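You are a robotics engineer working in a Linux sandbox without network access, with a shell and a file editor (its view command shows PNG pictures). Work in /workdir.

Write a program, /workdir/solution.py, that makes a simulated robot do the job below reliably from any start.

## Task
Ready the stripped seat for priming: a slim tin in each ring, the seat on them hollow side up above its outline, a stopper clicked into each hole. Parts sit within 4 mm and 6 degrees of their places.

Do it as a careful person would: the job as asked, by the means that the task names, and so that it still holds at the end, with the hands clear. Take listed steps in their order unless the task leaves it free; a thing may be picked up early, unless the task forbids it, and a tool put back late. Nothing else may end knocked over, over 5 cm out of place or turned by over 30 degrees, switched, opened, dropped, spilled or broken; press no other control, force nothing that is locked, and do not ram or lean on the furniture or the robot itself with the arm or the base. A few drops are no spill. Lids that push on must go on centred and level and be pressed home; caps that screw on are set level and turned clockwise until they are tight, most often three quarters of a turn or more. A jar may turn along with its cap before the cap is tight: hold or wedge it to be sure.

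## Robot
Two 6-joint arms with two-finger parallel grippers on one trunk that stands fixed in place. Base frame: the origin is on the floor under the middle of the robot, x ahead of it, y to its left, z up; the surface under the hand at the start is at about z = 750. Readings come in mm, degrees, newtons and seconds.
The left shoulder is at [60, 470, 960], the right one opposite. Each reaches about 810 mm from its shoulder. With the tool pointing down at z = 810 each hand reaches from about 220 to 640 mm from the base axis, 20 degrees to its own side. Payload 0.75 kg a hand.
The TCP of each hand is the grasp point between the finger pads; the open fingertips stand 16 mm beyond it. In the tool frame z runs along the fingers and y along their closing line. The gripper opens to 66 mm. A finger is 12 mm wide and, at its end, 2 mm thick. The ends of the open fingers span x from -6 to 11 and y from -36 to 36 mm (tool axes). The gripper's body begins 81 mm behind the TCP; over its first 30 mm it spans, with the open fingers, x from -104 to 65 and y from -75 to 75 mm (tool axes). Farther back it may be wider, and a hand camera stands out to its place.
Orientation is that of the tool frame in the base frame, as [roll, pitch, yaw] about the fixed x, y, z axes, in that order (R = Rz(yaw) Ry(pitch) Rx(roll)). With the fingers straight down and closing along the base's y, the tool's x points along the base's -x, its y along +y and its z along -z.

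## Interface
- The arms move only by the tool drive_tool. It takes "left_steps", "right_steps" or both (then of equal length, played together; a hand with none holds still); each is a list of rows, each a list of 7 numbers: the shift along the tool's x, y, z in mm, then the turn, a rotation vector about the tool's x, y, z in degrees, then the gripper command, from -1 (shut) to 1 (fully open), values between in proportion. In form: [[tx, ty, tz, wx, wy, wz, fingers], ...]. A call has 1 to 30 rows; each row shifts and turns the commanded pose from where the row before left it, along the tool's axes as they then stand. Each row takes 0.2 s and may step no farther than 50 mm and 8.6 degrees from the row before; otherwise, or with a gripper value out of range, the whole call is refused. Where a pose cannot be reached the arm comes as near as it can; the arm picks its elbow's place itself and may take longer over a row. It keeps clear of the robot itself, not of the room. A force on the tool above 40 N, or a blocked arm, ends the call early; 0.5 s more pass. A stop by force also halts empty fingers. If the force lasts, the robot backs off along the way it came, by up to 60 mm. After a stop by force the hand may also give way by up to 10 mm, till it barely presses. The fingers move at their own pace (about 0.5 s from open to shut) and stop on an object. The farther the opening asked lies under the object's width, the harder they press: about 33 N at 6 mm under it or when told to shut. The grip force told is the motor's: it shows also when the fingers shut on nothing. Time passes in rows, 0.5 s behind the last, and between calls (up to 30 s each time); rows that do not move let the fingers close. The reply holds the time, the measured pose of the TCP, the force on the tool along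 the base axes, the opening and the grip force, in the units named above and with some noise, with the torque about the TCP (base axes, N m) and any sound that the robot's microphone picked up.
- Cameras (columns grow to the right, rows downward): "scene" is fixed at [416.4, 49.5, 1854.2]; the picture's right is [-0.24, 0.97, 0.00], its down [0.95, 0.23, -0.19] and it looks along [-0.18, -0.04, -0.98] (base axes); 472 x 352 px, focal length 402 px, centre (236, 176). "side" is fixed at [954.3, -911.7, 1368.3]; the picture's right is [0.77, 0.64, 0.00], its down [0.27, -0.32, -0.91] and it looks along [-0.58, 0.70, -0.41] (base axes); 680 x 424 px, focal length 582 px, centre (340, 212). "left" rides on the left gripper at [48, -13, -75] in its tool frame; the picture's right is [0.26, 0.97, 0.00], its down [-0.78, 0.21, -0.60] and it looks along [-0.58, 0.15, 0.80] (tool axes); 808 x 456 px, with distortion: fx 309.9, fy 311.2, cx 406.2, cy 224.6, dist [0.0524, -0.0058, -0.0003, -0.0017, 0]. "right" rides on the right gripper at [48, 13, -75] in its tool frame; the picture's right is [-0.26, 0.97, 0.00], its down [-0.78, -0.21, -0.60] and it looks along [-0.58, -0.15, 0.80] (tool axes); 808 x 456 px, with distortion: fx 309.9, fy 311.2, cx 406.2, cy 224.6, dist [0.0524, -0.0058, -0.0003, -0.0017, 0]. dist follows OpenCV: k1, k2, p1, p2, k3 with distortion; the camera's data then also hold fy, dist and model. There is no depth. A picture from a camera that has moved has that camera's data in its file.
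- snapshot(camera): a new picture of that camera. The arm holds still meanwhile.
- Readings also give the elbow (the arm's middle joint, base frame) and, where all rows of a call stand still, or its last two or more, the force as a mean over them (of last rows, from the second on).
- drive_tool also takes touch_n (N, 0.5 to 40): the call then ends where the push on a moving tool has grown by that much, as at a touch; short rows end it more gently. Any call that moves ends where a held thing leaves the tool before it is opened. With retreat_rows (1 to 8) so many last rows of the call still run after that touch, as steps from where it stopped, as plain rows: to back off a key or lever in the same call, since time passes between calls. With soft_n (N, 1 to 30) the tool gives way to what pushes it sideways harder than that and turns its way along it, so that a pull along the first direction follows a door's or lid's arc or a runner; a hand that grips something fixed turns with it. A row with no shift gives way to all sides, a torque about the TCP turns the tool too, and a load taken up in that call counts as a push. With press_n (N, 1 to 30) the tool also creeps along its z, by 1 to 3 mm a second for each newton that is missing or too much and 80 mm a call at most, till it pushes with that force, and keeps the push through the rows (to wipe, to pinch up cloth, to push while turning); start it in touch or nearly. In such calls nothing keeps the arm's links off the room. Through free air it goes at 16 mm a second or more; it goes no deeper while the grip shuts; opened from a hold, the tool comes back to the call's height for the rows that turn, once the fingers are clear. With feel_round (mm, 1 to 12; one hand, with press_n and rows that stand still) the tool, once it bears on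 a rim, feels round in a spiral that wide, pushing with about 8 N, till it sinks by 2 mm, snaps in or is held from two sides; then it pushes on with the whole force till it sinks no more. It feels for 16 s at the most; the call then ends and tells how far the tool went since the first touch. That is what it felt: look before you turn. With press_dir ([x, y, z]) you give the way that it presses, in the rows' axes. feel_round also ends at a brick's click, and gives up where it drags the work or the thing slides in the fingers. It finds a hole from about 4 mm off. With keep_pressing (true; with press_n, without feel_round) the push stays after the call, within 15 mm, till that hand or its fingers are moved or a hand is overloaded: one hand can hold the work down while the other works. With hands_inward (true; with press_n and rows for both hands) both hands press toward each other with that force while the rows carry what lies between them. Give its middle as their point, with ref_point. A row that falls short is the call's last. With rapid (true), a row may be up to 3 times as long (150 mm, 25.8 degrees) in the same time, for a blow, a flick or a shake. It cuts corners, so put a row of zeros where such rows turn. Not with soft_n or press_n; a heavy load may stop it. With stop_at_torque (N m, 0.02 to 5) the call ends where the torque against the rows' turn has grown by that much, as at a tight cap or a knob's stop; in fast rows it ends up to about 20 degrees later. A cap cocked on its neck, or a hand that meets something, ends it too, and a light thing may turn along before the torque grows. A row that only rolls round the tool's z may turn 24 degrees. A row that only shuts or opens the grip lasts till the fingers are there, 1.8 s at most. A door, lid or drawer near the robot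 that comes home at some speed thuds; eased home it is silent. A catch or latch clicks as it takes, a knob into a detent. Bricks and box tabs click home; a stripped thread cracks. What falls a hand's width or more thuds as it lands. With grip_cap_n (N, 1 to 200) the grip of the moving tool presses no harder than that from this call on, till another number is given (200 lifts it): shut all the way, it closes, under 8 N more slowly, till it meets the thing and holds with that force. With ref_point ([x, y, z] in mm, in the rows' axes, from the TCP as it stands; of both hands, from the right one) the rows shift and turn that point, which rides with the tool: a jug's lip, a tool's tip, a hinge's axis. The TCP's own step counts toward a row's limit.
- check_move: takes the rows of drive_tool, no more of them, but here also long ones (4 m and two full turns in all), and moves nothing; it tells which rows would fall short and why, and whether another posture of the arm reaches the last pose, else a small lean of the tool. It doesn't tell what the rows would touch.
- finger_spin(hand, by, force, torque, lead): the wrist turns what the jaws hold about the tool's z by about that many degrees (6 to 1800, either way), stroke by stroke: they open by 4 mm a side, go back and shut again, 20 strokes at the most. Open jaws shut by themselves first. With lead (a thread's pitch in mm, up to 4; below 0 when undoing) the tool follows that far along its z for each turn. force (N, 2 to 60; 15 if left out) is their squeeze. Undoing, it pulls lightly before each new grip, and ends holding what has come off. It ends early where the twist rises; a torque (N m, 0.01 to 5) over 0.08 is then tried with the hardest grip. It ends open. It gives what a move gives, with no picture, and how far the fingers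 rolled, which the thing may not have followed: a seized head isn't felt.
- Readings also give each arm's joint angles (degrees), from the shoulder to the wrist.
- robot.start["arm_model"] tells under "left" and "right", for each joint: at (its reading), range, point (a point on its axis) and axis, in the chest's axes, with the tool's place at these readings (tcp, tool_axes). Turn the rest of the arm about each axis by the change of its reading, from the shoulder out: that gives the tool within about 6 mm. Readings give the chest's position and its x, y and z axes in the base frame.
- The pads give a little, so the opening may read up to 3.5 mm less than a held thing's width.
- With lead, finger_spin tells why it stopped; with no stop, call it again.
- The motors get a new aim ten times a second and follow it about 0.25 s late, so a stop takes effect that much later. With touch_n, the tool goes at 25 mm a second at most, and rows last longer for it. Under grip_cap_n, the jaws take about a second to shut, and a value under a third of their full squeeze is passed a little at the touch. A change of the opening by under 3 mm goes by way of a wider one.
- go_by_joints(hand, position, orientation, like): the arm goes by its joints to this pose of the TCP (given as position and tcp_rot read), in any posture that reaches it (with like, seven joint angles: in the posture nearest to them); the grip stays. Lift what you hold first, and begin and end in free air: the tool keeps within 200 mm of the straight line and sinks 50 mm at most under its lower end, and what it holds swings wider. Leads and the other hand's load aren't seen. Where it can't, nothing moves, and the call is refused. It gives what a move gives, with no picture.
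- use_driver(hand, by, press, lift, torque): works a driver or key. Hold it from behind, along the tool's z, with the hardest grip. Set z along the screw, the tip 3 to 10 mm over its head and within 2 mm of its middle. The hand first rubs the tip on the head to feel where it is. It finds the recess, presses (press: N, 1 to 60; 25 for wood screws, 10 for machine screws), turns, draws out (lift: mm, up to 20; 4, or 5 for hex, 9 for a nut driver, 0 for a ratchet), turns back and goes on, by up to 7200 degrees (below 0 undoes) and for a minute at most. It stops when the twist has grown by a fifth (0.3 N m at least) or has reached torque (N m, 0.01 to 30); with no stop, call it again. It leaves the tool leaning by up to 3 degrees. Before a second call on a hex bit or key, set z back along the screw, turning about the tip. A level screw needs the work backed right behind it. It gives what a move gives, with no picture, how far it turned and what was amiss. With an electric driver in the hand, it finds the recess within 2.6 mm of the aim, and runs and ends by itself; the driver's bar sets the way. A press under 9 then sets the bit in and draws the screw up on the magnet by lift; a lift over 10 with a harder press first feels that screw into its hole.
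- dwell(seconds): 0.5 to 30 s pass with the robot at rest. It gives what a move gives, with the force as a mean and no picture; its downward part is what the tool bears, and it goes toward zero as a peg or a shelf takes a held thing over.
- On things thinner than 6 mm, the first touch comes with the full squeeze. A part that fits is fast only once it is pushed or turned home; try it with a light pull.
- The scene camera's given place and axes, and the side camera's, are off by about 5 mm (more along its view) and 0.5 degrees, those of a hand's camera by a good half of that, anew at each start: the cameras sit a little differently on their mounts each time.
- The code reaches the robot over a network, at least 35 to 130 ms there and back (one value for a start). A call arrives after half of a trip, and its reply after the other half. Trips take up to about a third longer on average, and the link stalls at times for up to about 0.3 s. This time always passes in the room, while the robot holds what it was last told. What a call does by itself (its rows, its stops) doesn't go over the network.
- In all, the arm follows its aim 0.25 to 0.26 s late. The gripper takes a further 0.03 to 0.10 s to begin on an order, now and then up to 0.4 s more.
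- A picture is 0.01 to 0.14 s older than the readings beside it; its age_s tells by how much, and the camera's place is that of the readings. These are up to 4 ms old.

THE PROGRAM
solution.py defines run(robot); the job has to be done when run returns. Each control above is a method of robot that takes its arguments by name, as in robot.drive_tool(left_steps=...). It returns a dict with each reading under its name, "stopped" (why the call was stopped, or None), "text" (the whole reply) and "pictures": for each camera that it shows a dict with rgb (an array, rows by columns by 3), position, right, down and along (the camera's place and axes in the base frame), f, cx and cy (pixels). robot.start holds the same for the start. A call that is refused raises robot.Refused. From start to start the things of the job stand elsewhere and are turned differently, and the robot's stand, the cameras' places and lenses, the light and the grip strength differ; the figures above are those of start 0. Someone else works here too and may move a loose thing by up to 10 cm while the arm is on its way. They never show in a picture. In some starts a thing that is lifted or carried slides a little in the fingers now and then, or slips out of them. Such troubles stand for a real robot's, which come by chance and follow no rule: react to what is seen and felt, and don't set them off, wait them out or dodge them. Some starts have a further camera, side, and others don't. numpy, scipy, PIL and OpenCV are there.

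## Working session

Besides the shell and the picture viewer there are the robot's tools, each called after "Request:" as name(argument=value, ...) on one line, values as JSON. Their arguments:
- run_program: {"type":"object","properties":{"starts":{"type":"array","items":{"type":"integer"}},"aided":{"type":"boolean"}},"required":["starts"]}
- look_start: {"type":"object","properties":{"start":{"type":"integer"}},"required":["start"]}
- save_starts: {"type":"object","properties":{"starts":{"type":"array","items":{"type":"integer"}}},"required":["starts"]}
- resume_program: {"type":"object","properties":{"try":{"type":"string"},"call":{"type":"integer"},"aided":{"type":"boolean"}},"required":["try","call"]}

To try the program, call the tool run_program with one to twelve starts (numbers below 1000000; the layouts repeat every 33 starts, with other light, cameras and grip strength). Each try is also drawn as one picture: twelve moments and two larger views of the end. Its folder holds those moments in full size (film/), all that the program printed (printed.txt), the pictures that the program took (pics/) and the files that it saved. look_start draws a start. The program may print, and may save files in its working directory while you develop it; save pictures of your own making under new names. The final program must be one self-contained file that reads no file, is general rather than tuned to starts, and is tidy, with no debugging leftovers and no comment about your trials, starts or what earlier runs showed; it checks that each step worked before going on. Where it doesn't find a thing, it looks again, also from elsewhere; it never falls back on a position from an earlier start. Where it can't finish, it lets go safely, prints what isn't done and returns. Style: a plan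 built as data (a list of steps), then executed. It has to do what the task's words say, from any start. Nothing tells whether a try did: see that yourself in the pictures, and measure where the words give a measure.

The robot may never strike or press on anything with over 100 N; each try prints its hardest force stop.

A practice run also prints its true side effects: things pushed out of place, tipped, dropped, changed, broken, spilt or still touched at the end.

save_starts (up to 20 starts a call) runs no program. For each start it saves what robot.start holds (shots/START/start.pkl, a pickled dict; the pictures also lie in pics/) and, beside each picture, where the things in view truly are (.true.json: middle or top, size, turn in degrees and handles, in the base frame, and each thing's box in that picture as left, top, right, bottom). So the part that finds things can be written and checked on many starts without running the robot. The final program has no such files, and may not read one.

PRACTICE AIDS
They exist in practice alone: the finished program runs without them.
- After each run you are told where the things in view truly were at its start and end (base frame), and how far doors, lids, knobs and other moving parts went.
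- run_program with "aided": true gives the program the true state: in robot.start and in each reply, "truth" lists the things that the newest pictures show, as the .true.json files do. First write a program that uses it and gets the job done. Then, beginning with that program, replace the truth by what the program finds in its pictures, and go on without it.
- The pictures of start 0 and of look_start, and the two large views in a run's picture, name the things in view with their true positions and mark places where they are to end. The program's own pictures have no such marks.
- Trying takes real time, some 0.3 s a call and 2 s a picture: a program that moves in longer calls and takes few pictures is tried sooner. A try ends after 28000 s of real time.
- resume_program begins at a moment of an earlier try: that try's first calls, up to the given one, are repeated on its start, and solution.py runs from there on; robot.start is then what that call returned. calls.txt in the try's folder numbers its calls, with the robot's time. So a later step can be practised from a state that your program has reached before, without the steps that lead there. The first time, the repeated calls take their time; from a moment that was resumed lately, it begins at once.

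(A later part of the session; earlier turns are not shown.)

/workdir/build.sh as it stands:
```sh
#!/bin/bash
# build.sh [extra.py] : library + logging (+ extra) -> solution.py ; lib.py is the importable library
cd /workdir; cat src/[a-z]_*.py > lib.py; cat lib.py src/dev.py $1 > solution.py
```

```bash
cd /workdir; cat src/i_steps.py; cat fake.py; cat lg.py; cat dump.py
```

```text
# ---------------------------------------------------------------- the steps

def find_the_board(job):
    """Parks the arms, finds the board from above, and lets each hand learn its errors from the board."""
    for arm in job.arms:
        job.body.follow({arm: arm.sweep(arm.q, arm.parked)})
    board = scene = None
    for camera in (name for name in ("scene", "side") if name in job.body.cameras and board is None):
        picture = job.body.snap(camera)
        board, scene = find_board(picture), scene or picture
    expect(board is not None, "the board is not in sight")
    job.scene = inv(board) @ scene.T
    room = Room(inv(pose(board[:3, 3] * [1, 1, 0] + (BENCH_IN_BASE - BENCH) * Z, about(Z, yaw_of(board)))))
    for arm in job.arms:
        arm.base = room.base
    job.room = room
    try:
        for arm in job.arms:
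            located = 0
            for yaw, lean in ((-30, 12), (15, 24), (-60, 24), (0, 0), (45, 12), (-15, 36)):
                if located < 3:
                    job.view(arm, OUTLINE + 30 * arm.side * Y, 300, lean=lean, yaw=yaw * arm.side)
                    if not arm.mount_known:
                        arm.find_mount(arm.snap())
                    located += job.look(arm).located
            expect(located >= 2, f"the {arm.name} hand does not see the board")
    except Trouble:
        job.room = None
        raise


def find_the_parts(job):
    """Looks for the seat, the tins and the stoppers from above and with the right hand, from other sides each time."""
    job.surveys += 1
    above, arm = job.overview(), job.arms[1]
    seats = [find_seat(above, 0, (-150, -80), (130, 500))] + [find_seat(above, TIN_HEIGHT, (-60, -160), (60, -10))] * (len(job.set_tins) == 2)
    seats = [seat for seat in seats if seat and seat.foot[2] + norm(seat.foot - OUTLINE) > 40]
    if not seats:
        job.view(job.arms[0], [0, 330 - 110 * (job.surveys % 3), 0], 360, lean=12)
        seats = [seat for seat in [find_seat(job.look(job.arms[0]), 0, (-150, 0), (130, 500))] if seat]
    expect(seats, "the seat is not in sight")
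    T = levelled(max(seats, key=lambda seat: seat.share).T)
    if job.seat is None:
        job.seat = Thing("seat", T)
        job.room.things.append(job.seat)
    job.seat_is(T)
    job.seat_ready = job.seat_measured = False
    if not seat_on_tins(job):
        job.set_tins = {}
    pictures = [above]
    for y in (-480, -290, -80) + (160,) * (job.surveys > 2):
        job.view(arm if y < 0 else job.arms[0], [0, y, 20], 340, lean=(24, 12, 36)[job.surveys % 3 - 1], yaw=(0, 35, -35)[job.surveys % 3 - 1])
        pictures.append(job.look(arm if y < 0 else job.arms[0]))
    things = [job.seat, *job.set_tins.values(), *job.clicked.values()]
    for kind, count in (("tin", 2 - len(job.set_tins)), ("stopper", 3 - len(job.clicked))):
        seen = [thing for picture in pictures for thing in find_things(picture, kind, job.room)] if count else []
        if seat_on_tins(job) and count:
            seen += [thing for picture in pictures for thing in find_things(picture, kind, job.room, (-110, -260), (110, 90), TIN_HEIGHT)]
        found = agreed([t for t in seen if all(norm(t.middle - done.middle) > 25 for done in things[1:])])
        things += found[:count]
        job.room.things = list(things)
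        expect(len(found) >= count, f"a {kind} is not in sight")
    for number, ring in enumerate(RINGS):
        for tin in job.loose("tin"):
            if norm(tin.foot - ring) < 12:
                job.inspect(arm, tin)
                if in_ring(tin, ring):
                    job.set_tins[number] = tin
    job.known = True


def in_the_way(job):
    """The stoppers that are where the seat is slid and taken up, or that would be hard to get at beside it."""
    if seat_on_tins(job):
        return []
    return [t for t in job.loose("stopper") if t.foot[1] > -100 or t.tilt > 45
            or saddle_distance(t.middle[None] - OUTLINE)[0] < np.interp(t.middle[0], [-40, 40], [50, 90])]


def clear_the_way(job):
    """Stands a stopper aside, if need be by way of a spot midway, or after moving a tin that bars the way to it."""
    stoppers = in_the_way(job)
    if (job.stand_near(stoppers, ASIDE, 100) or job.stand_near([t for t in stoppers if t.foot[1] > -60], MIDWAY, -np.inf)
            or any(job.turn_round(t) for t in stoppers if t.tilt > 45)):
        return
    tins = sorted(job.loose("tin"), key=lambda tin: min(norm(tin.foot - t.foot) for t in stoppers))
    expect(job.stand_near(tins[:1], ASIDE - 100 * Y, 100), "no hand can get at a stopper that is in the way")


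def stand_a_tin(job):
    for number, ring in sorted(enumerate(RINGS), key=lambda entry: -entry[1][1]):
        astride = [tin for tin in job.loose("tin") if tin.distance(np.linspace(ring, ring + 90 * Z, 10)).min() < TIN_RADIUS + 4]
        tin = number not in job.set_tins and job.move(job.arms, astride or job.loose("tin"), upright_at(ring), RING_HEIGHT)
        if tin:
            if in_ring(tin, ring):
                job.set_tins[number] = tin
            return
    tins = job.loose("tin")
    expect(any(job.turn_round(t) for t in tins if t.tilt > 45) or job.stand_near(tins, MIDWAY, -np.inf), "no hand can get at a tin")


def slide_the_seat(job):
    """One hand slides and turns the seat on the board, to where both hands can take it up."""
    job.view(job.arms[0], job.seat.middle, 300, lean=12)
    job.look_at_seat(job.arms[0], 4 * AT_REST)
    goal, cost = plan_pick_up_place(job.arms, job.room, job.seat)
    if plan_carry(job.arms, job.room, job.seat, [job.seat.T])[0][0] < cost + 1.5 and abs(yaw_of(job.seat.T)) < 100:
        job.seat_ready = True
        return
    arm, grip, way = plan_drag(job.arms, job.room, job.seat, goal)
    job.park(job.other(arm))
    arm.open_to(PINCH_OPENING)
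    job.travel(arm, hover(job.seat.T @ grip))
    job.pinch(arm, grip)
    job.shut_on_rim([arm])
    job.slide(arm, *[shifted(S @ grip, Z) for S in way], stride=15, twist=5, free=False)
    job.seat_is(arm.tool @ inv(grip))
    job.leave_seat([arm])


def seat_on_tins(job):
    return job.seat.foot[2] > TIN_HEIGHT - 10


def lift_the_seat(job):
    """Both hands carry the seat onto the tins."""
    holds, start = job.grip_seat(), job.seat.T
    up, over = shifted(start, CARRY_HEIGHT * Z), shifted(SEAT_PLACE, (CARRY_HEIGHT - TIN_HEIGHT) * Z)
    job.carry(holds, [start, shifted(start, 25 * Z)], 6, force=SEAT_SHARE * Z)
    for arm, hold in holds.items():
        seat = fit_thing(job.snap(arm), job.seat.at(arm.tool @ inv(hold)), ASKEW)
        dev("lifted", arm.name, dg(gap(seat.T, arm.tool @ inv(hold))), seat.share, arm.opening)
        expect(seat.share > 0.4 and seat.tilt < 12, "the seat does not come up level")
    job.carry(holds, [shifted(start, 25 * Z), up, over, shifted(SEAT_PLACE, 8 * Z)], 15, force=SEAT_SHARE * Z)
    job.centre_seat(holds, 5, force=SEAT_SHARE * Z)
    job.carry(holds, [shifted(SEAT_PLACE, 5 * Z), shifted(SEAT_PLACE, -Z)], 2, force=SEAT_SHARE * Z, free=False)
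    job.centre_seat(holds, 0, force=SEAT_SHARE / 2 * Z)
    job.seat_is(SEAT_PLACE)
    job.leave_seat(job.arms)
    job.measure_seat()


def seat_in_place(job):
    far, turned = job.seat_error()
    return job.seat_measured and far < 2.3 and turned < 2.5


def trim_the_seat(job):
    """Measures where the seat lies on the tins; both hands slide it into place if it is off."""
    if not job.seat_measured:
        job.measure_seat()
        return
    holds = job.grip_seat()
    job.carry(holds, [job.seat.T, SEAT_PLACE], 3, force=SEAT_SHARE / 2 * Z)
    job.centre_seat(holds, 0, force=SEAT_SHARE / 2 * Z)
    job.seat_is(SEAT_PLACE)
    job.leave_seat(job.arms)
    job.measure_seat()


def click_a_stopper(job, number):
    """One hand holds the seat down while the other pushes a stopper into a hole."""
    hole = apply(job.seat.T, HOLES[number])
    holders = {arm: presses(job.other(arm), hole, job.room) for arm in job.arms}
    arm = job.take(job.arms, job.loose("stopper"), lambda arm, held, room: plan_insertion(arm, held, hole, room, holders[arm])[0])
    if arm is None:
        hand_over_a_stopper(job)
        return
    _, T, press = plan_insertion(arm, arm.held, hole, job.room, holders[arm])
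    expect(T is not None, "the stopper cannot be pushed in as it is held")
    job.view(arm, hole, 200, lean=12)
    job.look_at_seat(arm)
    job.park(arm)
    job.seat_measured = False
    job.hold_seat_down(job.other(arm), press)
    job.travel(arm, shifted(T, 35 * Z))
    snapped = job.push_in(arm, number, T)
    expect(snapped, "the stopper does not snap in")
    job.body.follow({arm: [arm.q]}, free=False)
    job.clicked[number] = job.release(arm)
    holder = job.other(arm)
    holder.line(shifted(holder.tool, 10 * Z), hover(holder.tool), stride=5, free=False)
    job.look_at_seat(arm)


def hand_over_a_stopper(job):
    """Stands a stopper in the seat, over the tins, where either hand can take it."""
    outside = [t for t in job.loose("stopper") if t.foot[2] < TIN_HEIGHT or t.tilt > 45]
    spot = np.array([0.0, -70.0, TIN_HEIGHT + SEAT_FLOOR])
    moved_one = job.move(job.arms, outside, upright_at(spot)) or any(job.turn_round(t) for t in outside if t.tilt > 45)
    job.seat_measured = False
    expect(moved_one, "no hand can bring a stopper to its hole")


def parked(job):
    return all(abs(arm.q - arm.parked).max() < 0.1 for arm in job.arms)


def let_go(job):
    """Sets down whatever the hands hold, and draws them back."""
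    job.known = False
    for arm in job.arms:
        if arm.held and arm.opening > 6:
            thing = arm.held.at(arm.tool @ arm.held.T)
            arm.line(shifted(arm.tool, (job.room.ground(thing.middle) - thing.hull()[:, 2].min()) * Z), stride=6, free=False)
        if arm.held:
            job.room.things.remove(job.release(arm))
    gripping = [arm for arm in job.arms if arm.grip < -0.9]
    if gripping:
        job.leave_seat(gripping)


Step = collections.namedtuple("Step", "aim reached action attempts")

PLAN = [
    Step("the board is found", lambda job: job.room is not None, find_the_board, 3),
    Step("the parts are found", lambda job: job.known, find_the_parts, 16),
    Step("no stopper is in the way", lambda job: not in_the_way(job), clear_the_way, 14),
    Step("a tin stands in each ring", lambda job: len(job.set_tins) == 2, stand_a_tin, 10),
    Step("the seat lies within reach of both hands", lambda job: job.seat_ready or seat_on_tins(job), slide_the_seat, 12),
    Step("the seat lies on the tins", seat_on_tins, lift_the_seat, 4),
    Step("the seat lies above its outline", lambda job: seat_in_place(job) or job.clicked and job.seat_error()[0] < 9, trim_the_seat, 8),
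    *[Step(f"a stopper is clicked into the {name} hole", lambda job, k=k: k in job.clicked, lambda job, k=k: click_a_stopper(job, k), 6)
      for k, name in ((2, "far rear"), (1, "near rear"), (0, "nose"))],
    Step("the seat still lies above its outline", seat_in_place, trim_the_seat, 8),
    Step("the hands are clear", parked, lambda job: job.park(*job.arms), 3),
]


def run(robot):
    job, attempts = Job(robot), collections.Counter()
    while True:
        step = next((step for step in PLAN if not step.reached(job)), None)
        if step is None:
            print("Done: the seat is ready for priming.")
            return
        attempts[step] += 1
        if attempts[step] > step.attempts:
            break
        try:
            step.action(job)
        except Trouble as trouble:
            print(f"Not yet so that {step.aim}: {trouble}.")
            with contextlib.suppress(Trouble):
                let_go(job)
    with contextlib.suppress(Trouble):
        job.park(*job.arms)
    print("Not done:", "; ".join(later.aim for later in PLAN[PLAN.index(step):-1]) + ".")
"""fake.py starts... : planning logic on a perfect kinematic robot, no pictures"""
import sys,time,lib
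from lib import *
from rp import true_things,dg
from util import start,truth
lib.dev=lambda *a:None;lib.dg=dg
class Fake:
    class Refused(Exception):pass
    def __init__(s,st):
        s.start=st;s.r={k:v for k,v in st.items() if k!='pictures'};s.rows=0
    def drive_tool(s,**kw):
        for a in s.job.arms:
            rows=kw.get(a.name+'_steps')
            if not rows:continue
            T=a.read;s.rows+=len(rows)
            for row in rows:T=T@pose(row[:3],turn(np.radians(row[3:6])))
            q=a.chain.inverse(T);j=np.zeros(7);j[a.chain.live]=np.degrees(q)
            s.r.update({a.name+'_position':T[:3,3],a.name+'_tcp_rot':Rotation.from_matrix(T[:3,:3]).as_euler('xyz',degrees=True),a.name+'_joint angles':j,a.name+'_width':max(33*(rows[-1][6]+1),3.)})
        return {**s.r,'stopped':None,'heard':'snap'}
class P: located=True
def sim(s,mess=None):
    st=start(s);b=np.array([t for t in truth(s) if t['name']=='spraying board'][0]['centre']);f=Fake(st);job=Job(f);f.job=job;log=[]
    Arm.FRICTION=np.zeros(6)
    for a in job.arms:a.base=pose(-b);a.friction*=0;job.body.follow({a:a.sweep(a.q,a.parked)})
    things=true_things({'truth':truth(s)},b)
    for t in things:
        if t.t['tilt']>45:
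            for u in find_things(scene(st),t.kind,Room(pose(-b))):
                if norm(u.middle-t.middle)<20:t.T=u.T@pose();t.T=shifted(t.T,np.array(t.t['centre'])-b-t.middle);break
    if mess:mess(things,Room(pose(-b)))
    for kind,n,p in(('tin',2,[-60,-470,-9]),('stopper',3,[40,-450,-9])):
        if sum(t.kind==kind for t in things)<n:things.append(Thing(kind,pose(p)))
    job.room=Room(pose(-b),things);job.seat=[t for t in things if t.kind=='seat'][0];job.known=True
    job.look=job.snap=lambda a:P;job.look_at_seat=lambda a,u=None:P;job.check_hold=lambda a,p:None
    def inspect(arm,t):job.view(arm,t.middle,150+2.5*t.radius)
    job.inspect=inspect;lib.fit_thing=lambda p,t,*a:t if p is P else fit_thing(p,t,*a)
    pt=lib.plan_taking
    def plan(arms,things,room,use):
        c,w=pt(arms,things,room,use)
        if len(arms)==1 or w is None:log.append('-' if w is None else f'{w[1].kind[0]}{w[0].name[0].upper()}{angle(w[2][:3,2],-Z):.0f}:{c:.1f}')
        return c,w
    lib.plan_taking=plan;t0=time.time()
    for k in range(20):
        step=next((x for x in PLAN if not x.reached(job)),None)
        if step is None:break
        log.append(f'|{PLAN.index(step)}')
        try:step.action(job)
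        except Trouble as e:log.append(f'TROUBLE {e}');break
    lib.plan_taking=pt
    print(s,b[:2].astype(int),' '.join(log),f'{time.time()-t0:.0f}s',f.rows,flush=True)
def scene(st):
    p=Picture(st['pictures']['scene']);p.T=inv(find_board(p))@p.T;return p
if __name__=='__main__':
    for s in eval(sys.argv[1]):sim(s)
from lib import *
import pickle,glob,json
from mont import mont
from rp import dg,dec,true_things,draw,ba
np.set_printoptions(precision=2,suppress=True,linewidth=200)
class FR:
    def __init__(s,run,L):
        s.start=dict(L[0][2]);s.start['pictures']={}
        for f in glob.glob(f'runs/{run}/pics/000_*.png'):
            c=json.load(open(f[:-4]+'.json'));c['rgb']=cv2.imread(f)[...,::-1].copy();s.start['pictures'][f.split('000_')[-1][:-4]]=c
    def snapshot(s,camera): return {'pictures':{camera:s.c}}
def snaps(run,want=lambda r:True,cams=('left','right'),locate=False):
    """yields pictures; p.arm is restored to the state just before the snapshot (shared object!)"""
    L=pickle.load(open(f'runs/{run}/log.pkl','rb'));f=FR(run,L);body=Body(f)
    tr=L[0][2].get('truth');b=np.array([t for t in tr if t['name']=='spraying board'][0]['centre']) if tr else np.zeros(3)
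    for e in L:
        if e[0]!='snap' or e[1] not in cams or 'arms' not in e[2] or not want(e[2]):continue
        r=e[2];body.readings.update(r);f.c=dec(e[3])
        for a,st in zip(body.arms,r['arms']):
            for k,v in st.items():setattr(a,k,copy.deepcopy(v))
            a.held=st['held'] and Thing(*st['held'])
        if e[1] in('left','right'):
            a=body.arms[e[1]=='right'];p=a.snap();p.arm=a
        else:p=body.snap(e[1]);p.T=r['scene'];a=None
        p.things=[Thing(*t) for t in r['things']];p.true=true_things(r,b);p.tag=r['tag'];p.n=r['n'];p.run=run;p.name=e[1];p.r=r;p.body=body
        if a:
            p.held=a.held
            if locate:p.fit=a.locate(p,[t.hull() for t in p.true])
            p.tool=a.tool;p.mount=a.mount.copy()
        yield p
"""dump.py RUN n0 n1 : tool places (board frame), forces and truth"""
from lg import *
import sys
run,n0,n1=sys.argv[1],int(sys.argv[2]),int(sys.argv[3]);L=pickle.load(open(f'runs/{run}/log.pkl','rb'));body=Body(FR(run,L))
tr=L[0][2].get('truth');b=np.array([t for t in tr if t['name']=='spraying board'][0]['centre']) if tr else 0
np.set_printoptions(precision=1);last=None
for e in L[1:-1]:
    r=e[2]
    if e[0]=='refused':print('refused',r);continue
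    body.readings.update(r)
    if 'arms' in r and r['n']<=n0:
        for a,st in zip(body.arms,r['arms']):
            for k,v in st.items():setattr(a,k,v)
    if n0<=r['n']<=n1:
        if e[0]=='snap':
            print(r['n'],'snap',e[1],'/'.join(r['tag'].split('/')[-2:]),'; '.join(f"{t.kind[:2]} {t.middle.round().astype(int)} t{t.t['tilt']}"+(f" y{t.t['yaw']+90}" if t.kind=='seat' else '') for t in true_things(r,b)));continue
        print(r['n'],'/'.join(r['tag'].split('/')[-3:]),*[f"{a.name[0].upper()}{'*' if a.name+'_steps' in e[1] else ''} {a.tool[:3,3]} F{a.reading('wrist_force').round().astype(int)} w{a.opening}" for a in body.arms if len(sys.argv)<5 or a.name[0] in sys.argv[4]],r.get('stopped') or '',r.get('heard') or '')
```

```bash
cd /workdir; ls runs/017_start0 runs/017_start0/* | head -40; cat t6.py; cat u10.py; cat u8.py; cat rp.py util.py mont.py
```

```text
runs/017_start0/calls.txt
runs/017_start0/film.png
runs/017_start0/notes.txt
runs/017_start0/printed.txt
runs/017_start0/solution.py

runs/017_start0:
calls.txt
film.png
notes.txt
printed.txt
solution.py
from rp import *
from util import *
import time
for s in range(33):
    st=start(s);b=np.array([t for t in truth(s) if t['name']=='spraying board'][0]['centre']);t0=time.time();out=[]
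    p=Picture(st['pictures']['scene']);B=find_board(p)
    if B is None: print(s,'no board');continue
    p.T=inv(B)@p.T;t1=time.time();seat=find_seat(p,0,(-130,100),(130,480));t2=time.time();room=Room(pose(-b))
    T=true_things({'truth':truth(s)},b);ts=[t for t in T if t.kind=='seat'][0]
    def errs(k):
        F=find_things(p,k,room);tr=[t for t in T if t.kind==k]
        return len(tr),[(int(min([norm(f.middle-t.middle) for t in tr]+[999])),int(f.tilt),round(f.share,1)) for f in F]
    print(s,dg(gap(B,pose(b)))[[0,1,2,5]].round(),'seat',None if seat is None else (dg(gap(seat.T,ts.T))[[0,1,5]].round(),round(seat.share,2)),*errs('stopper'),*errs('tin'),np.diff([t0,t1,t2,time.time()]).round(1))
from lg import *
import sys
class J(Job):
    def __init__(s,p):
        s.body=p.body;s.arms=p.body.arms;s.room=Room(p.arm.base,p.things);s.seat=[t for t in p.things if t.kind=='seat'][0]
rows=[];ims=[]
for run in eval(sys.argv[1]):
  for p in snaps(run,lambda r:'look_at_seat' in r['tag']):
    tr=[t for t in p.true if t.kind=='seat']
    if not tr or (run=='017_start3' and 300<p.n<660 and p.n%3):continue
    j=J(p);a=p.arm
    try:q=j.look_at_seat(a,AT_REST);f=q.fit
    except Trouble:q=j.snap(a);f=False
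    d=dg(gap(j.seat.T,tr[0].T));rows.append((run,p.n,a.name[0],p.tag.split('/')[-2],d[[0,1,5]],f))
    if not f or norm(d[:2])>1.8:
        print(run[9:],p.n,a.name[0],rows[-1][3],d[[0,1,5]],f and (f.found,f.share))
        e=seat_edges(apply(inv(j.seat.T),q.T[:3,3]));im=draw(q,[(apply(j.seat.T,e.points),(0,255,0)),(BOARD.points,(255,0,255))]);cv2.putText(im,f'{run[9:]} {p.n}',(40,20),0,.7,(0,255,255),2);ims.append(im)
D=np.array([r[4] for r in rows if r[5]]);print(len(rows),len(D),D.mean(0),D.std(0),np.percentile([r[5].share[1] for r in rows if r[5]],[5,25,50]))
if ims:mont(ims[::max(1,len(ims)//9)][:9],3,'v/a.png',.78)
from lg import *
import sys
for run in ('017_start0','017_start27','017_start3'):
  for p in snaps(run):
    if not p.held or p.held.kind!=sys.argv[1] or not any(k in p.tag for k in('take','put','push_in')):continue
    if run[-1]=='3' and p.n>300 and p.n%3:continue
    seat=[t for t in p.true if t.kind=='seat']
    if 'push_in' in p.tag and seat:f=p.arm.locate(p,[t.hull() for t in p.true if t.kind=='stopper'],seat[0],spread([.4,.4,.1],[.1,.1,.3]))
    else:f=p.arm.locate(p,[t.hull() for t in p.true])
    t=fit_held(p,p.mount,p.held,p.arm.opening,2.5);sh=[t.share];w=t.at(p.arm.tool@t.T);tr=min((t for t in p.true if t.kind==w.kind),key=lambda t:norm(t.middle-w.middle))
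    print(run[9:],p.n,p.name[0],'loc' if f else '---',t.middle,'lean %.0f'%angle(t.T[:3,2],-Z),'err',w.middle-tr.middle,'tilt %.1f'%w.tilt,tr.t['tilt'],np.array(sh))
from lib import *
import pickle
from mont import mont
np.set_printoptions(precision=2,suppress=True,linewidth=200)
def dg(d): return np.r_[d[:3],np.degrees(d[3:])]
class Fake:
    def __init__(s,L):
        s.start=dict(L[0][2]);s.start['pictures']={}
        for e in L:
            if e[0]=='snap' and e[1] not in s.start['pictures']: s.start['pictures'][e[1]]=(e[2],dec(e[3]))
        first=s.start['pictures'];s.start['pictures']={}
        for h in('left','right'):
            r,c=first.get(h) or first.get('left') or first['right'];hh=h if h in first else [k for k in first if k in('left','right')][0]
            rd=lambda r,h:pose(r[h+'_position'],Rotation.from_euler('xyz',r[h+'_tcp_rot'],degrees=True).as_matrix())
            T=rd(s.start,h)@inv(rd(r,hh))@Picture(c).T
            s.start['pictures'][h]={**c,'position':T[:3,3],'right':T[:3,0],'down':T[:3,1],'along':T[:3,2]}
    def snapshot(s,camera): return {'pictures':{camera:s.c}}
def dec(c):
    c=dict(c);c['rgb']=cv2.imdecode(c['rgb'],1);return c
def true_things(r,b):
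    out=[]
    for t in r.get('truth') or []:
        k={'slim tin':'tin','masking stopper':'stopper','stripped seat':'seat'}.get(t['name'])
        if k:
            h=Thing.SIZES[k][1];th=Thing(k,pose(np.array(t['centre'])-b-[0,0,h/2],about(Z,t['yaw']+90) if k=='seat' else None));th.t=t;out.append(th)
    return out
def replay(run,skip=lambda r:False):
    L=pickle.load(open(f'runs/{run}/log.pkl','rb'));f=Fake(L);body=Body(f)
    b=np.array([t for t in L[0][2]['truth'] if t['name']=='spraying board'][0]['centre']);out=[];done=set()
    for a in body.arms:a.base=pose(-b)
    for e in L:
        if e[0]!='snap' or e[1] not in('left','right') or skip(e[2]):continue
        a=body.arms[e[1]=='right'];body.readings.update(e[2]);f.c=dec(e[3])
        if a.name not in done: a.find_mount([a.snap()]);done.add(a.name)
        p=a.snap();p.things=true_things(e[2],b);p.ok=a.locate(p,[t.hull() for t in p.things]);p.tag=e[2]['tag'];p.tool=a.tool;p.mount=a.mount;p.r=e[2];p.name=a.name;p.run=run;p.b=b;out.append(p)
    return out
def draw(p,items,k=1,crop=None):
    im=cv2.resize(np.ascontiguousarray(p.rgb[...,::-1]),None,fx=k,fy=k,interpolation=cv2.INTER_CUBIC)
    for pts,col in items:
        q=apply(inv(p.T),pts);u=(p.pixels(q)[q[:,2]>5]+0.5)*k-0.5
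        for v in u:
            if abs(v).max()<1e4:cv2.circle(im,tuple(np.rint(v*4).astype(int)),4 if k>1.5 else 2,col,-1,cv2.LINE_AA,2)
    if crop is not None:
        c,w,h=crop;u=p.project(np.array(c,float))*k;im=cv2.getRectSubPix(im,(w,h),(float(u[0]),float(u[1])))
    return im
def ba(model,params,sd,views,prior,rounds=(3.5,2.5,2,2),hid=None):
    """views: list of [picture, T(object in board)] ; model(params,eye)->(Edges,visible)"""
    from scipy.optimize import least_squares
    p0=np.array(params,float);params=p0.copy();X_=np.zeros((len(views),6));ps=np.sqrt(np.diag(prior))
    for reach in rounds:
        obs=[]
        for (p,T),x in zip(views,X_):
            V=inv(p.T)@nudged(T,x);eye=inv(V)[:3,3];e,vis=model(params,eye);idx=np.flatnonzero(vis&p.shows(apply(V,e.points)))
            s=Scan(p,e[idx],V,None,reach,0.25);w,seen=s.peaks();obs.append((eye,idx[seen],(s.uv+s.normal*w[:,None])[seen],s.normal[seen],len(idx)))
        def res(v,split=False):
            out=[];pr=v[:len(p0)]
            for (p,T),x,(eye,idx,uv,n,_) in zip(views,v[len(p0):].reshape(-1,6),obs):
                out.append(((p.project(apply(nudged(T,x*ps),model(pr,eye)[0].points[idx]))-uv)*n).sum(1))
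            if split:return out
            return np.concatenate(out+[0.5*(pr-p0)/sd,0.3*v[len(p0):]])
        v=np.r_[params,(X_/ps).ravel()]
        for it in range(4):
            r=res(v);J=np.zeros((len(r),len(v)));n=len(p0);cuts=np.cumsum([0]+[len(o[1]) for o in obs])
            for j in range(n):d=0*v;d[j]=1e-3;J[:,j]=(res(v+d)-r)/1e-3
            for j in range(6):
                d=0*v;d[n+j::6]=1e-3;c=(res(v+d)-r)/1e-3
                for i in range(len(views)):J[cuts[i]:cuts[i+1],n+6*i+j]=c[cuts[i]:cuts[i+1]];J[cuts[-1]+n+6*i+j,n+6*i+j]=0.3
            w=np.ones(len(r));w[:cuts[-1]]=1/(1+(r[:cuts[-1]]/0.5)**2);H=J.T@(J*w[:,None]);v=v-np.linalg.solve(H,J.T@(w*r))
        params,X_=v[:n],v[n:].reshape(-1,6)*ps;R=res(v,True)
        print('params',params,'rms',np.median(abs(np.concatenate(R))).round(2),'inl',round(sum((abs(r)<1).sum() for r in R)/sum(o[4] for o in obs),2))
    print('sd    ',np.sqrt(np.diag(np.linalg.inv(H)))[:n]*0.7)
    return params,[nudged(T,x) for (p,T),x in zip(views,X_)]
import numpy as np, cv2, json, glob, pickle
def truth(s):
    T={}
    for f in glob.glob(f'shots/{s}/pics/*.true.json'):
        for t in json.load(open(f))['things']: T[(t['name'],tuple(t['centre']))]=t
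    return list(T.values())
def start(s): return pickle.load(open(f'shots/{s}/start.pkl','rb'))
def proj(c,P):
    R=np.array([c['right'],c['down'],c['along']],float)
    q=(np.asarray(P,float)-np.array(c['position']))@R.T
    x=q[...,0]/q[...,2];y=q[...,1]/q[...,2]
    if 'dist' in c:
        k1,k2,p1,p2,k3=c['dist'];r=x*x+y*y;g=1+k1*r+k2*r*r+k3*r**3
        x,y=x*g+2*p1*x*y+p2*(r+2*x*x),y*g+p1*(r+2*y*y)+2*p2*x*y
    return np.stack([c['f']*x+c['cx'],c.get('fy',c['f'])*y+c['cy']],-1)
def load(run):
    L=pickle.load(open(f'runs/{run}/log.pkl','rb'));out=[]
    for tag,h,r,c in L:
        if tag=='snap':
            c=dict(c);c['rgb']=cv2.imdecode(c['rgb'],1);out.append((h,r,c))
    return out
import cv2,sys,numpy as np
def mont(files,cols,out,scale=1.0,labels=None):
    ims=[]
    for i,f in enumerate(files):
        im=cv2.imread(f) if isinstance(f,str) else f.copy()
        if scale!=1: im=cv2.resize(im,None,fx=scale,fy=scale,interpolation=cv2.INTER_CUBIC if scale>1 else cv2.INTER_AREA)
        l=labels[i] if labels else (f[-28:] if isinstance(f,str) else str(i))
        cv2.putText(im,str(l),(4,14),0,0.45,(0,255,255),1)
        ims.append(im)
    h=max(i.shape[0] for i in ims);w=max(i.shape[1] for i in ims)
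    rows=(len(ims)+cols-1)//cols
    M=np.zeros((rows*h,cols*w,3),np.uint8)
    for i,im in enumerate(ims):
        M[i//cols*h:i//cols*h+im.shape[0],i%cols*w:i%cols*w+im.shape[1]]=im
    cv2.imwrite(out,M)
if __name__=='__main__':
    mont(sys.argv[4:],int(sys.argv[2]),sys.argv[1],float(sys.argv[3]))
```

View /workdir/start0/pics/000_side.png

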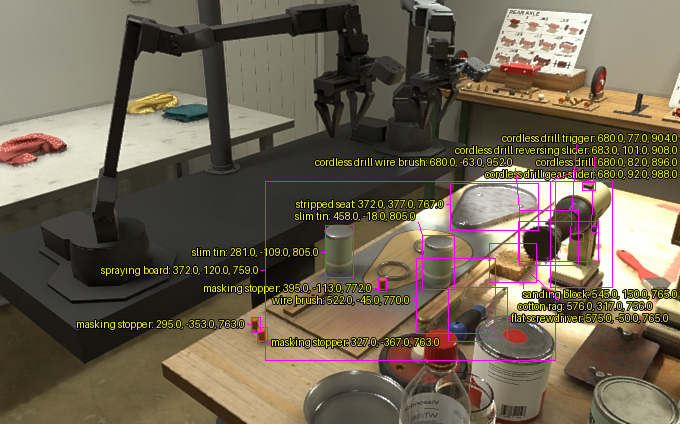

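```bash
cd /workdir; ls -la runs/*/log.pkl; du -sh shots runs v; df -h . | tail -1; ./build.sh; (time python t6.py) 2>&1 | cut -c1-230
```

```text
-rw-r--r-- 1 agent agent 13419703 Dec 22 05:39 runs/005_start0/log.pkl
-rw-r--r-- 1 agent agent 35664655 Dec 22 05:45 runs/006_start21/log.pkl
-rw-r--r-- 1 agent agent 35972532 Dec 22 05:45 runs/006_start27/log.pkl
-rw-r--r-- 1 agent agent 34082357 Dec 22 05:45 runs/006_start3/log.pkl
-rw-r--r-- 1 agent agent 18755928 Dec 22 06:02 runs/008_start11/log.pkl
-rw-r--r-- 1 agent agent 19247260 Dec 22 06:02 runs/008_start22/log.pkl
-rw-r--r-- 1 agent agent   383252 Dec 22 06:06 runs/009_start0/log.pkl
-rw-r--r-- 1 agent agent   382616 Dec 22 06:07 runs/009_start3/log.pkl
-rw-r--r-- 1 agent agent 12464306 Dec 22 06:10 runs/010_start0/log.pkl
-rw-r--r-- 1 agent agent  7591266 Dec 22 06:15 runs/011_start3/log.pkl
-rw-r--r-- 1 agent agent  8863278 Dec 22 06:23 runs/012_start10/log.pkl
-rw-r--r-- 1 agent agent  1463943 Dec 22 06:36 runs/013_start3/log.pkl
-rw-r--r-- 1 agent agent 16828288 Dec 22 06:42 runs/014_start3/log.pkl
-rw-r--r-- 1 agent agent  3720000 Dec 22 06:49 runs/015_start3/log.pkl
-rw-r--r-- 1 agent agent  3982169 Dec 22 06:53 runs/016_start3/log.pkl
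166M	shots
231M	runs
4.0M	v
/dev/vda        252G  1.8G   80G   3% /
0 [4. 1. 8. 0.] seat (array([-0.,  1., -0.]), np.float64(0.69)) 3 [(2, 1, np.float64(1.0)), (1, 0, np.float64(0.9)), (2, 0, np.float64(0.9)), (308, 1, np.float64(0.7)), (579, 1, np.float64(0.6)), (183, 0, np.float64(0.5))] 2 [(8, 
1 [0. 3. 5. 1.] seat (array([ 0., -0.,  0.]), np.float64(0.48)) 3 [(0, 0, np.float64(1.0)), (3, 1, np.float64(1.0)), (2, 1, np.float64(1.0)), (357, 0, np.float64(0.5))] 2 [(3, 0, np.float64(0.9)), (8, 11, np.float64(0.6))] [0.8 0.
2 [ 7. -2.  5. -0.] seat (array([-0.,  1.,  0.]), np.float64(0.67)) 3 [(1, 1, np.float64(0.9)), (2, 1, np.float64(0.9)), (3, 0, np.float64(0.9)), (213, 2, np.float64(0.7)), (445, 0, np.float64(0.6)), (146, 88, np.float64(0.5))] 2 
3 [-6. -2. 13. -0.] seat (array([ 0.,  1., -0.]), np.float64(0.62)) 3 [(2, 1, np.float64(1.0)), (3, 1, np.float64(0.9)), (2, 1, np.float64(0.8)), (133, 91, np.float64(0.5))] 2 [(4, 1, np.float64(0.6))] [0.7 0.4 2.5]
4 [ -1. -13.  17.   1.] seat (array([ 0., -0., -0.]), np.float64(0.78)) 3 [(1, 2, np.float64(1.0)), (2, 1, np.float64(1.0)), (1, 1, np.float64(0.9)), (304, 1, np.float64(0.5))] 2 [(4, 0, np.float64(0.8))] [0.9 0.5 1.6]
5 [-4. -4.  2.  0.] seat (array([-0., -1., -1.]), np.float64(0.64)) 3 [(1, 1, np.float64(1.0)), (1, 1, np.float64(0.9)), (1, 1, np.float64(0.9)), (171, 2, np.float64(0.6)), (205, 1, np.float64(0.6))] 2 [(2, 1, np.float64(0.7)), (5
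6 [ 7.  2. 16. -0.] seat (array([-0.,  1.,  0.]), np.float64(0.75)) 3 [(2, 1, np.float64(1.0)), (1, 1, np.float64(0.9)), (1, 0, np.float64(0.9)), (196, 91, np.float64(0.5))] 2 [(1, 0, np.float64(0.8)), (4, 1, np.float64(0.6))] [0.
7 [  5.  -4. -12.   1.] seat (array([-0., -0., -0.]), np.float64(0.66)) 3 [(2, 1, np.float64(1.0)), (1, 1, np.float64(0.9)), (1, 0, np.float64(0.9))] 2 [(1, 9, np.float64(0.8)), (2, 0, np.float64(0.8))] [0.6 0.4 3. ]
8 [ 8. -2. -2. -0.] seat (array([ 0., -1., -0.]), np.float64(0.71)) 3 [(1, 1, np.float64(1.0)), (1, 1, np.float64(1.0)), (2, 1, np.float64(1.0)), (169, 0, np.float64(0.7))] 2 [(6, 0, np.float64(0.5)), (318, 11, np.float64(0.4))] [
9 [ 2. 10.  5.  1.] seat (array([ 0., -0., -0.]), np.float64(0.73)) 3 [(1, 1, np.float64(1.0)), (2, 0, np.float64(0.9)), (5, 0, np.float64(0.9)), (223, 0, np.float64(0.5)), (220, 0, np.float64(0.5)), (95, 94, np.float64(0.4))] 2 [
10 [ 3. -5. -2.  0.] seat (array([-0., -0., -0.]), np.float64(0.71)) 3 [(1, 0, np.float64(0.9)), (1, 1, np.float64(0.8)), (1, 1, np.float64(0.8)), (154, 1, np.float64(0.5)), (217, 0, np.float64(0.5))] 2 [(4, 0, np.float64(0.9)), (
11 [8. 2. 6. 0.] seat (array([-0.,  1.,  0.]), np.float64(0.52)) 3 [(2, 1, np.float64(1.0)), (1, 0, np.float64(0.9)), (1, 1, np.float64(0.9)), (162, 0, np.float64(0.5))] 2 [(4, 88, np.float64(0.7)), (4, 1, np.float64(0.7))] [0.4 0
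12 [ 3. -5. -6. -0.] seat (array([ 1., -1., -0.]), np.float64(0.45)) 3 [(1, 1, np.float64(0.9)), (1, 0, np.float64(0.8)), (1, 0, np.float64(0.8))] 2 [(8, 0, np.float64(0.8)), (11, 0, np.float64(0.7))] [0.6 0.3 1.8]
13 [-3. -5. 11. -1.] seat (array([ 1., -1.,  0.]), np.float64(0.72)) 3 [(2, 1, np.float64(1.0)), (2, 1, np.float64(1.0)), (1, 0, np.float64(0.9)), (199, 89, np.float64(0.5)), (214, 0, np.float64(0.4))] 2 [(3, 0, np.float64(0.8)), 
14 [ 2.  2. -2. -0.] seat (array([ 1., -0., -0.]), np.float64(0.62)) 3 [(2, 1, np.float64(0.8)), (2, 0, np.float64(0.8)), (1, 0, np.float64(0.8)), (220, 90, np.float64(0.5))] 2 [(5, 0, np.float64(0.7)), (3, 0, np.float64(0.6))] [0
15 [ 0.  5. -2. -0.] seat (array([ 1.,  1., -0.]), np.float64(0.68)) 3 [(1, 1, np.float64(1.0)), (4, 1, np.float64(0.8)), (1, 89, np.float64(0.7)), (435, 0, np.float64(0.4))] 2 [(12, 1, np.float64(0.9)), (1, 2, np.float64(0.5))] [
16 [-3.  9.  9. -0.] seat (array([-0., -1.,  0.]), np.float64(0.66)) 3 [(2, 0, np.float64(1.0)), (2, 0, np.float64(1.0)), (0, 1, np.float64(0.9)), (135, 91, np.float64(0.5))] 2 [(2, 2, np.float64(0.8)), (2, 2, np.float64(0.7))] [0
17 [ 5.  5.  8. -0.] seat (array([ 0.,  3., -0.]), np.float64(0.63)) 3 [(2, 1, np.float64(1.0)), (1, 1, np.float64(0.9)), (8, 1, np.float64(0.8)), (204, 0, np.float64(0.6)), (189, 88, np.float64(0.4)), (243, 89, np.float64(0.4))] 
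18 [ 3. -2. 14. -0.] seat (array([0., 3., 1.]), np.float64(0.58)) 3 [(2, 1, np.float64(1.0)), (4, 0, np.float64(1.0)), (1, 1, np.float64(1.0)), (252, 0, np.float64(0.6))] 2 [] [0.5 0.3 0.4]
19 [-1.  4. 11. -0.] seat (array([ 1.,  0., -1.]), np.float64(0.7)) 3 [(1, 0, np.float64(0.9)), (1, 0, np.float64(0.9)), (3, 1, np.float64(0.8)), (219, 1, np.float64(0.5)), (392, 1, np.float64(0.5))] 2 [(1, 1, np.float64(0.7)), (1
20 [-2. -7.  7. -0.] seat (array([-0., -0., -0.]), np.float64(0.7)) 3 [(2, 1, np.float64(0.9)), (5, 1, np.float64(0.9)), (3, 0, np.float64(0.8)), (242, 1, np.float64(0.7)), (160, 90, np.float64(0.4))] 2 [] [0.4 0.3 1.8]
21 [-3. -7. 16. -0.] seat (array([ 0., -1.,  0.]), np.float64(0.67)) 3 [(0, 0, np.float64(1.0)), (1, 0, np.float64(0.9)), (6, 89, np.float64(0.6)), (136, 1, np.float64(0.5)), (120, 0, np.float64(0.5))] 2 [(3, 1, np.float64(0.8)), 
22 [-7.  0.  3.  0.] seat (array([ 0., -1., -0.]), np.float64(0.77)) 3 [(1, 1, np.float64(0.9)), (7, 1, np.float64(0.7)), (7, 0, np.float64(0.6)), (236, 1, np.float64(0.5))] 2 [(1, 2, np.float64(0.7)), (1, 1, np.float64(0.6))] [0.
23 [ 13. -10.  15.   0.] seat (array([-0.,  1.,  0.]), np.float64(0.75)) 3 [(1, 1, np.float64(1.0)), (2, 0, np.float64(0.9)), (2, 0, np.float64(0.8)), (127, 1, np.float64(0.6))] 2 [(4, 0, np.float64(0.8)), (4, 1, np.float64(0.7))]
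24 [-3. 10.  6.  0.] seat (array([ 1.,  1., -0.]), np.float64(0.74)) 3 [(2, 0, np.float64(1.0)), (1, 0, np.float64(0.9)), (2, 0, np.float64(0.9)), (70, 90, np.float64(0.5)), (118, 89, np.float64(0.5)), (231, 0, np.float64(0.4)), (
25 [ 0.  3.  7. -0.] seat (array([0., 1., 0.]), np.float64(0.79)) 3 [(3, 1, np.float64(0.9)), (1, 1, np.float64(0.9)), (1, 1, np.float64(0.9)), (191, 1, np.float64(0.7)), (586, 0, np.float64(0.5)), (227, 91, np.float64(0.5))] 2 [(
26 [ 4.  4. 13. -0.] seat (array([0., 0., 0.]), np.float64(0.68)) 3 [(1, 0, np.float64(0.9)), (1, 1, np.float64(0.9)), (1, 1, np.float64(0.7)), (290, 0, np.float64(0.5)), (252, 1, np.float64(0.5)), (77, 1, np.float64(0.4))] 2 [(5,
27 [ 3.  0. 14.  0.] seat (array([-1.,  0., -0.]), np.float64(0.59)) 3 [(1, 1, np.float64(0.9)), (2, 1, np.float64(0.9)), (2, 1, np.float64(0.9)), (313, 0, np.float64(0.5)), (259, 88, np.float64(0.5))] 2 [(6, 0, np.float64(0.7)), 
28 [-7.  7.  7.  0.] seat (array([ 0., -1., -0.]), np.float64(0.65)) 3 [(2, 0, np.float64(0.9)), (2, 0, np.float64(0.9)), (1, 1, np.float64(0.9)), (184, 0, np.float64(0.6)), (189, 0, np.float64(0.5))] 2 [(8, 0, np.float64(0.8)), (
29 [  1. -13.  12.  -0.] seat (array([-1., -1., -0.]), np.float64(0.79)) 3 [(0, 0, np.float64(1.0)), (1, 0, np.float64(0.8)), (1, 0, np.float64(0.7)), (123, 0, np.float64(0.5)), (131, 1, np.float64(0.5))] 2 [(3, 1, np.float64(0.8)
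30 [-11.   1.   7.   0.] seat (array([ 1., -1.,  0.]), np.float64(0.6)) 3 [(1, 0, np.float64(1.0)), (1, 0, np.float64(0.8)), (3, 0, np.float64(0.8)), (301, 0, np.float64(0.5)), (284, 1, np.float64(0.5))] 2 [(2, 0, np.float64(0.8))
31 [ 2. 11. 11.  0.] seat (array([-0.,  2.,  0.]), np.float64(0.75)) 3 [(1, 0, np.float64(0.9)), (3, 0, np.float64(0.9)), (2, 0, np.float64(0.8)), (116, 1, np.float64(0.5))] 2 [(5, 2, np.float64(0.8)), (4, 6, np.float64(0.6))] [0.
32 [-1. -5.  3. -0.] seat (array([-0., -0.,  0.]), np.float64(0.73)) 3 [(1, 1, np.float64(0.9)), (1, 0, np.float64(0.9)), (1, 1, np.float64(0.9)), (187, 0, np.float64(0.5)), (217, 89, np.float64(0.5))] 2 [(9, 8, np.float64(1.0)), 

real	1m50.065s
user	3m29.414s
sys	0m1.134s
```

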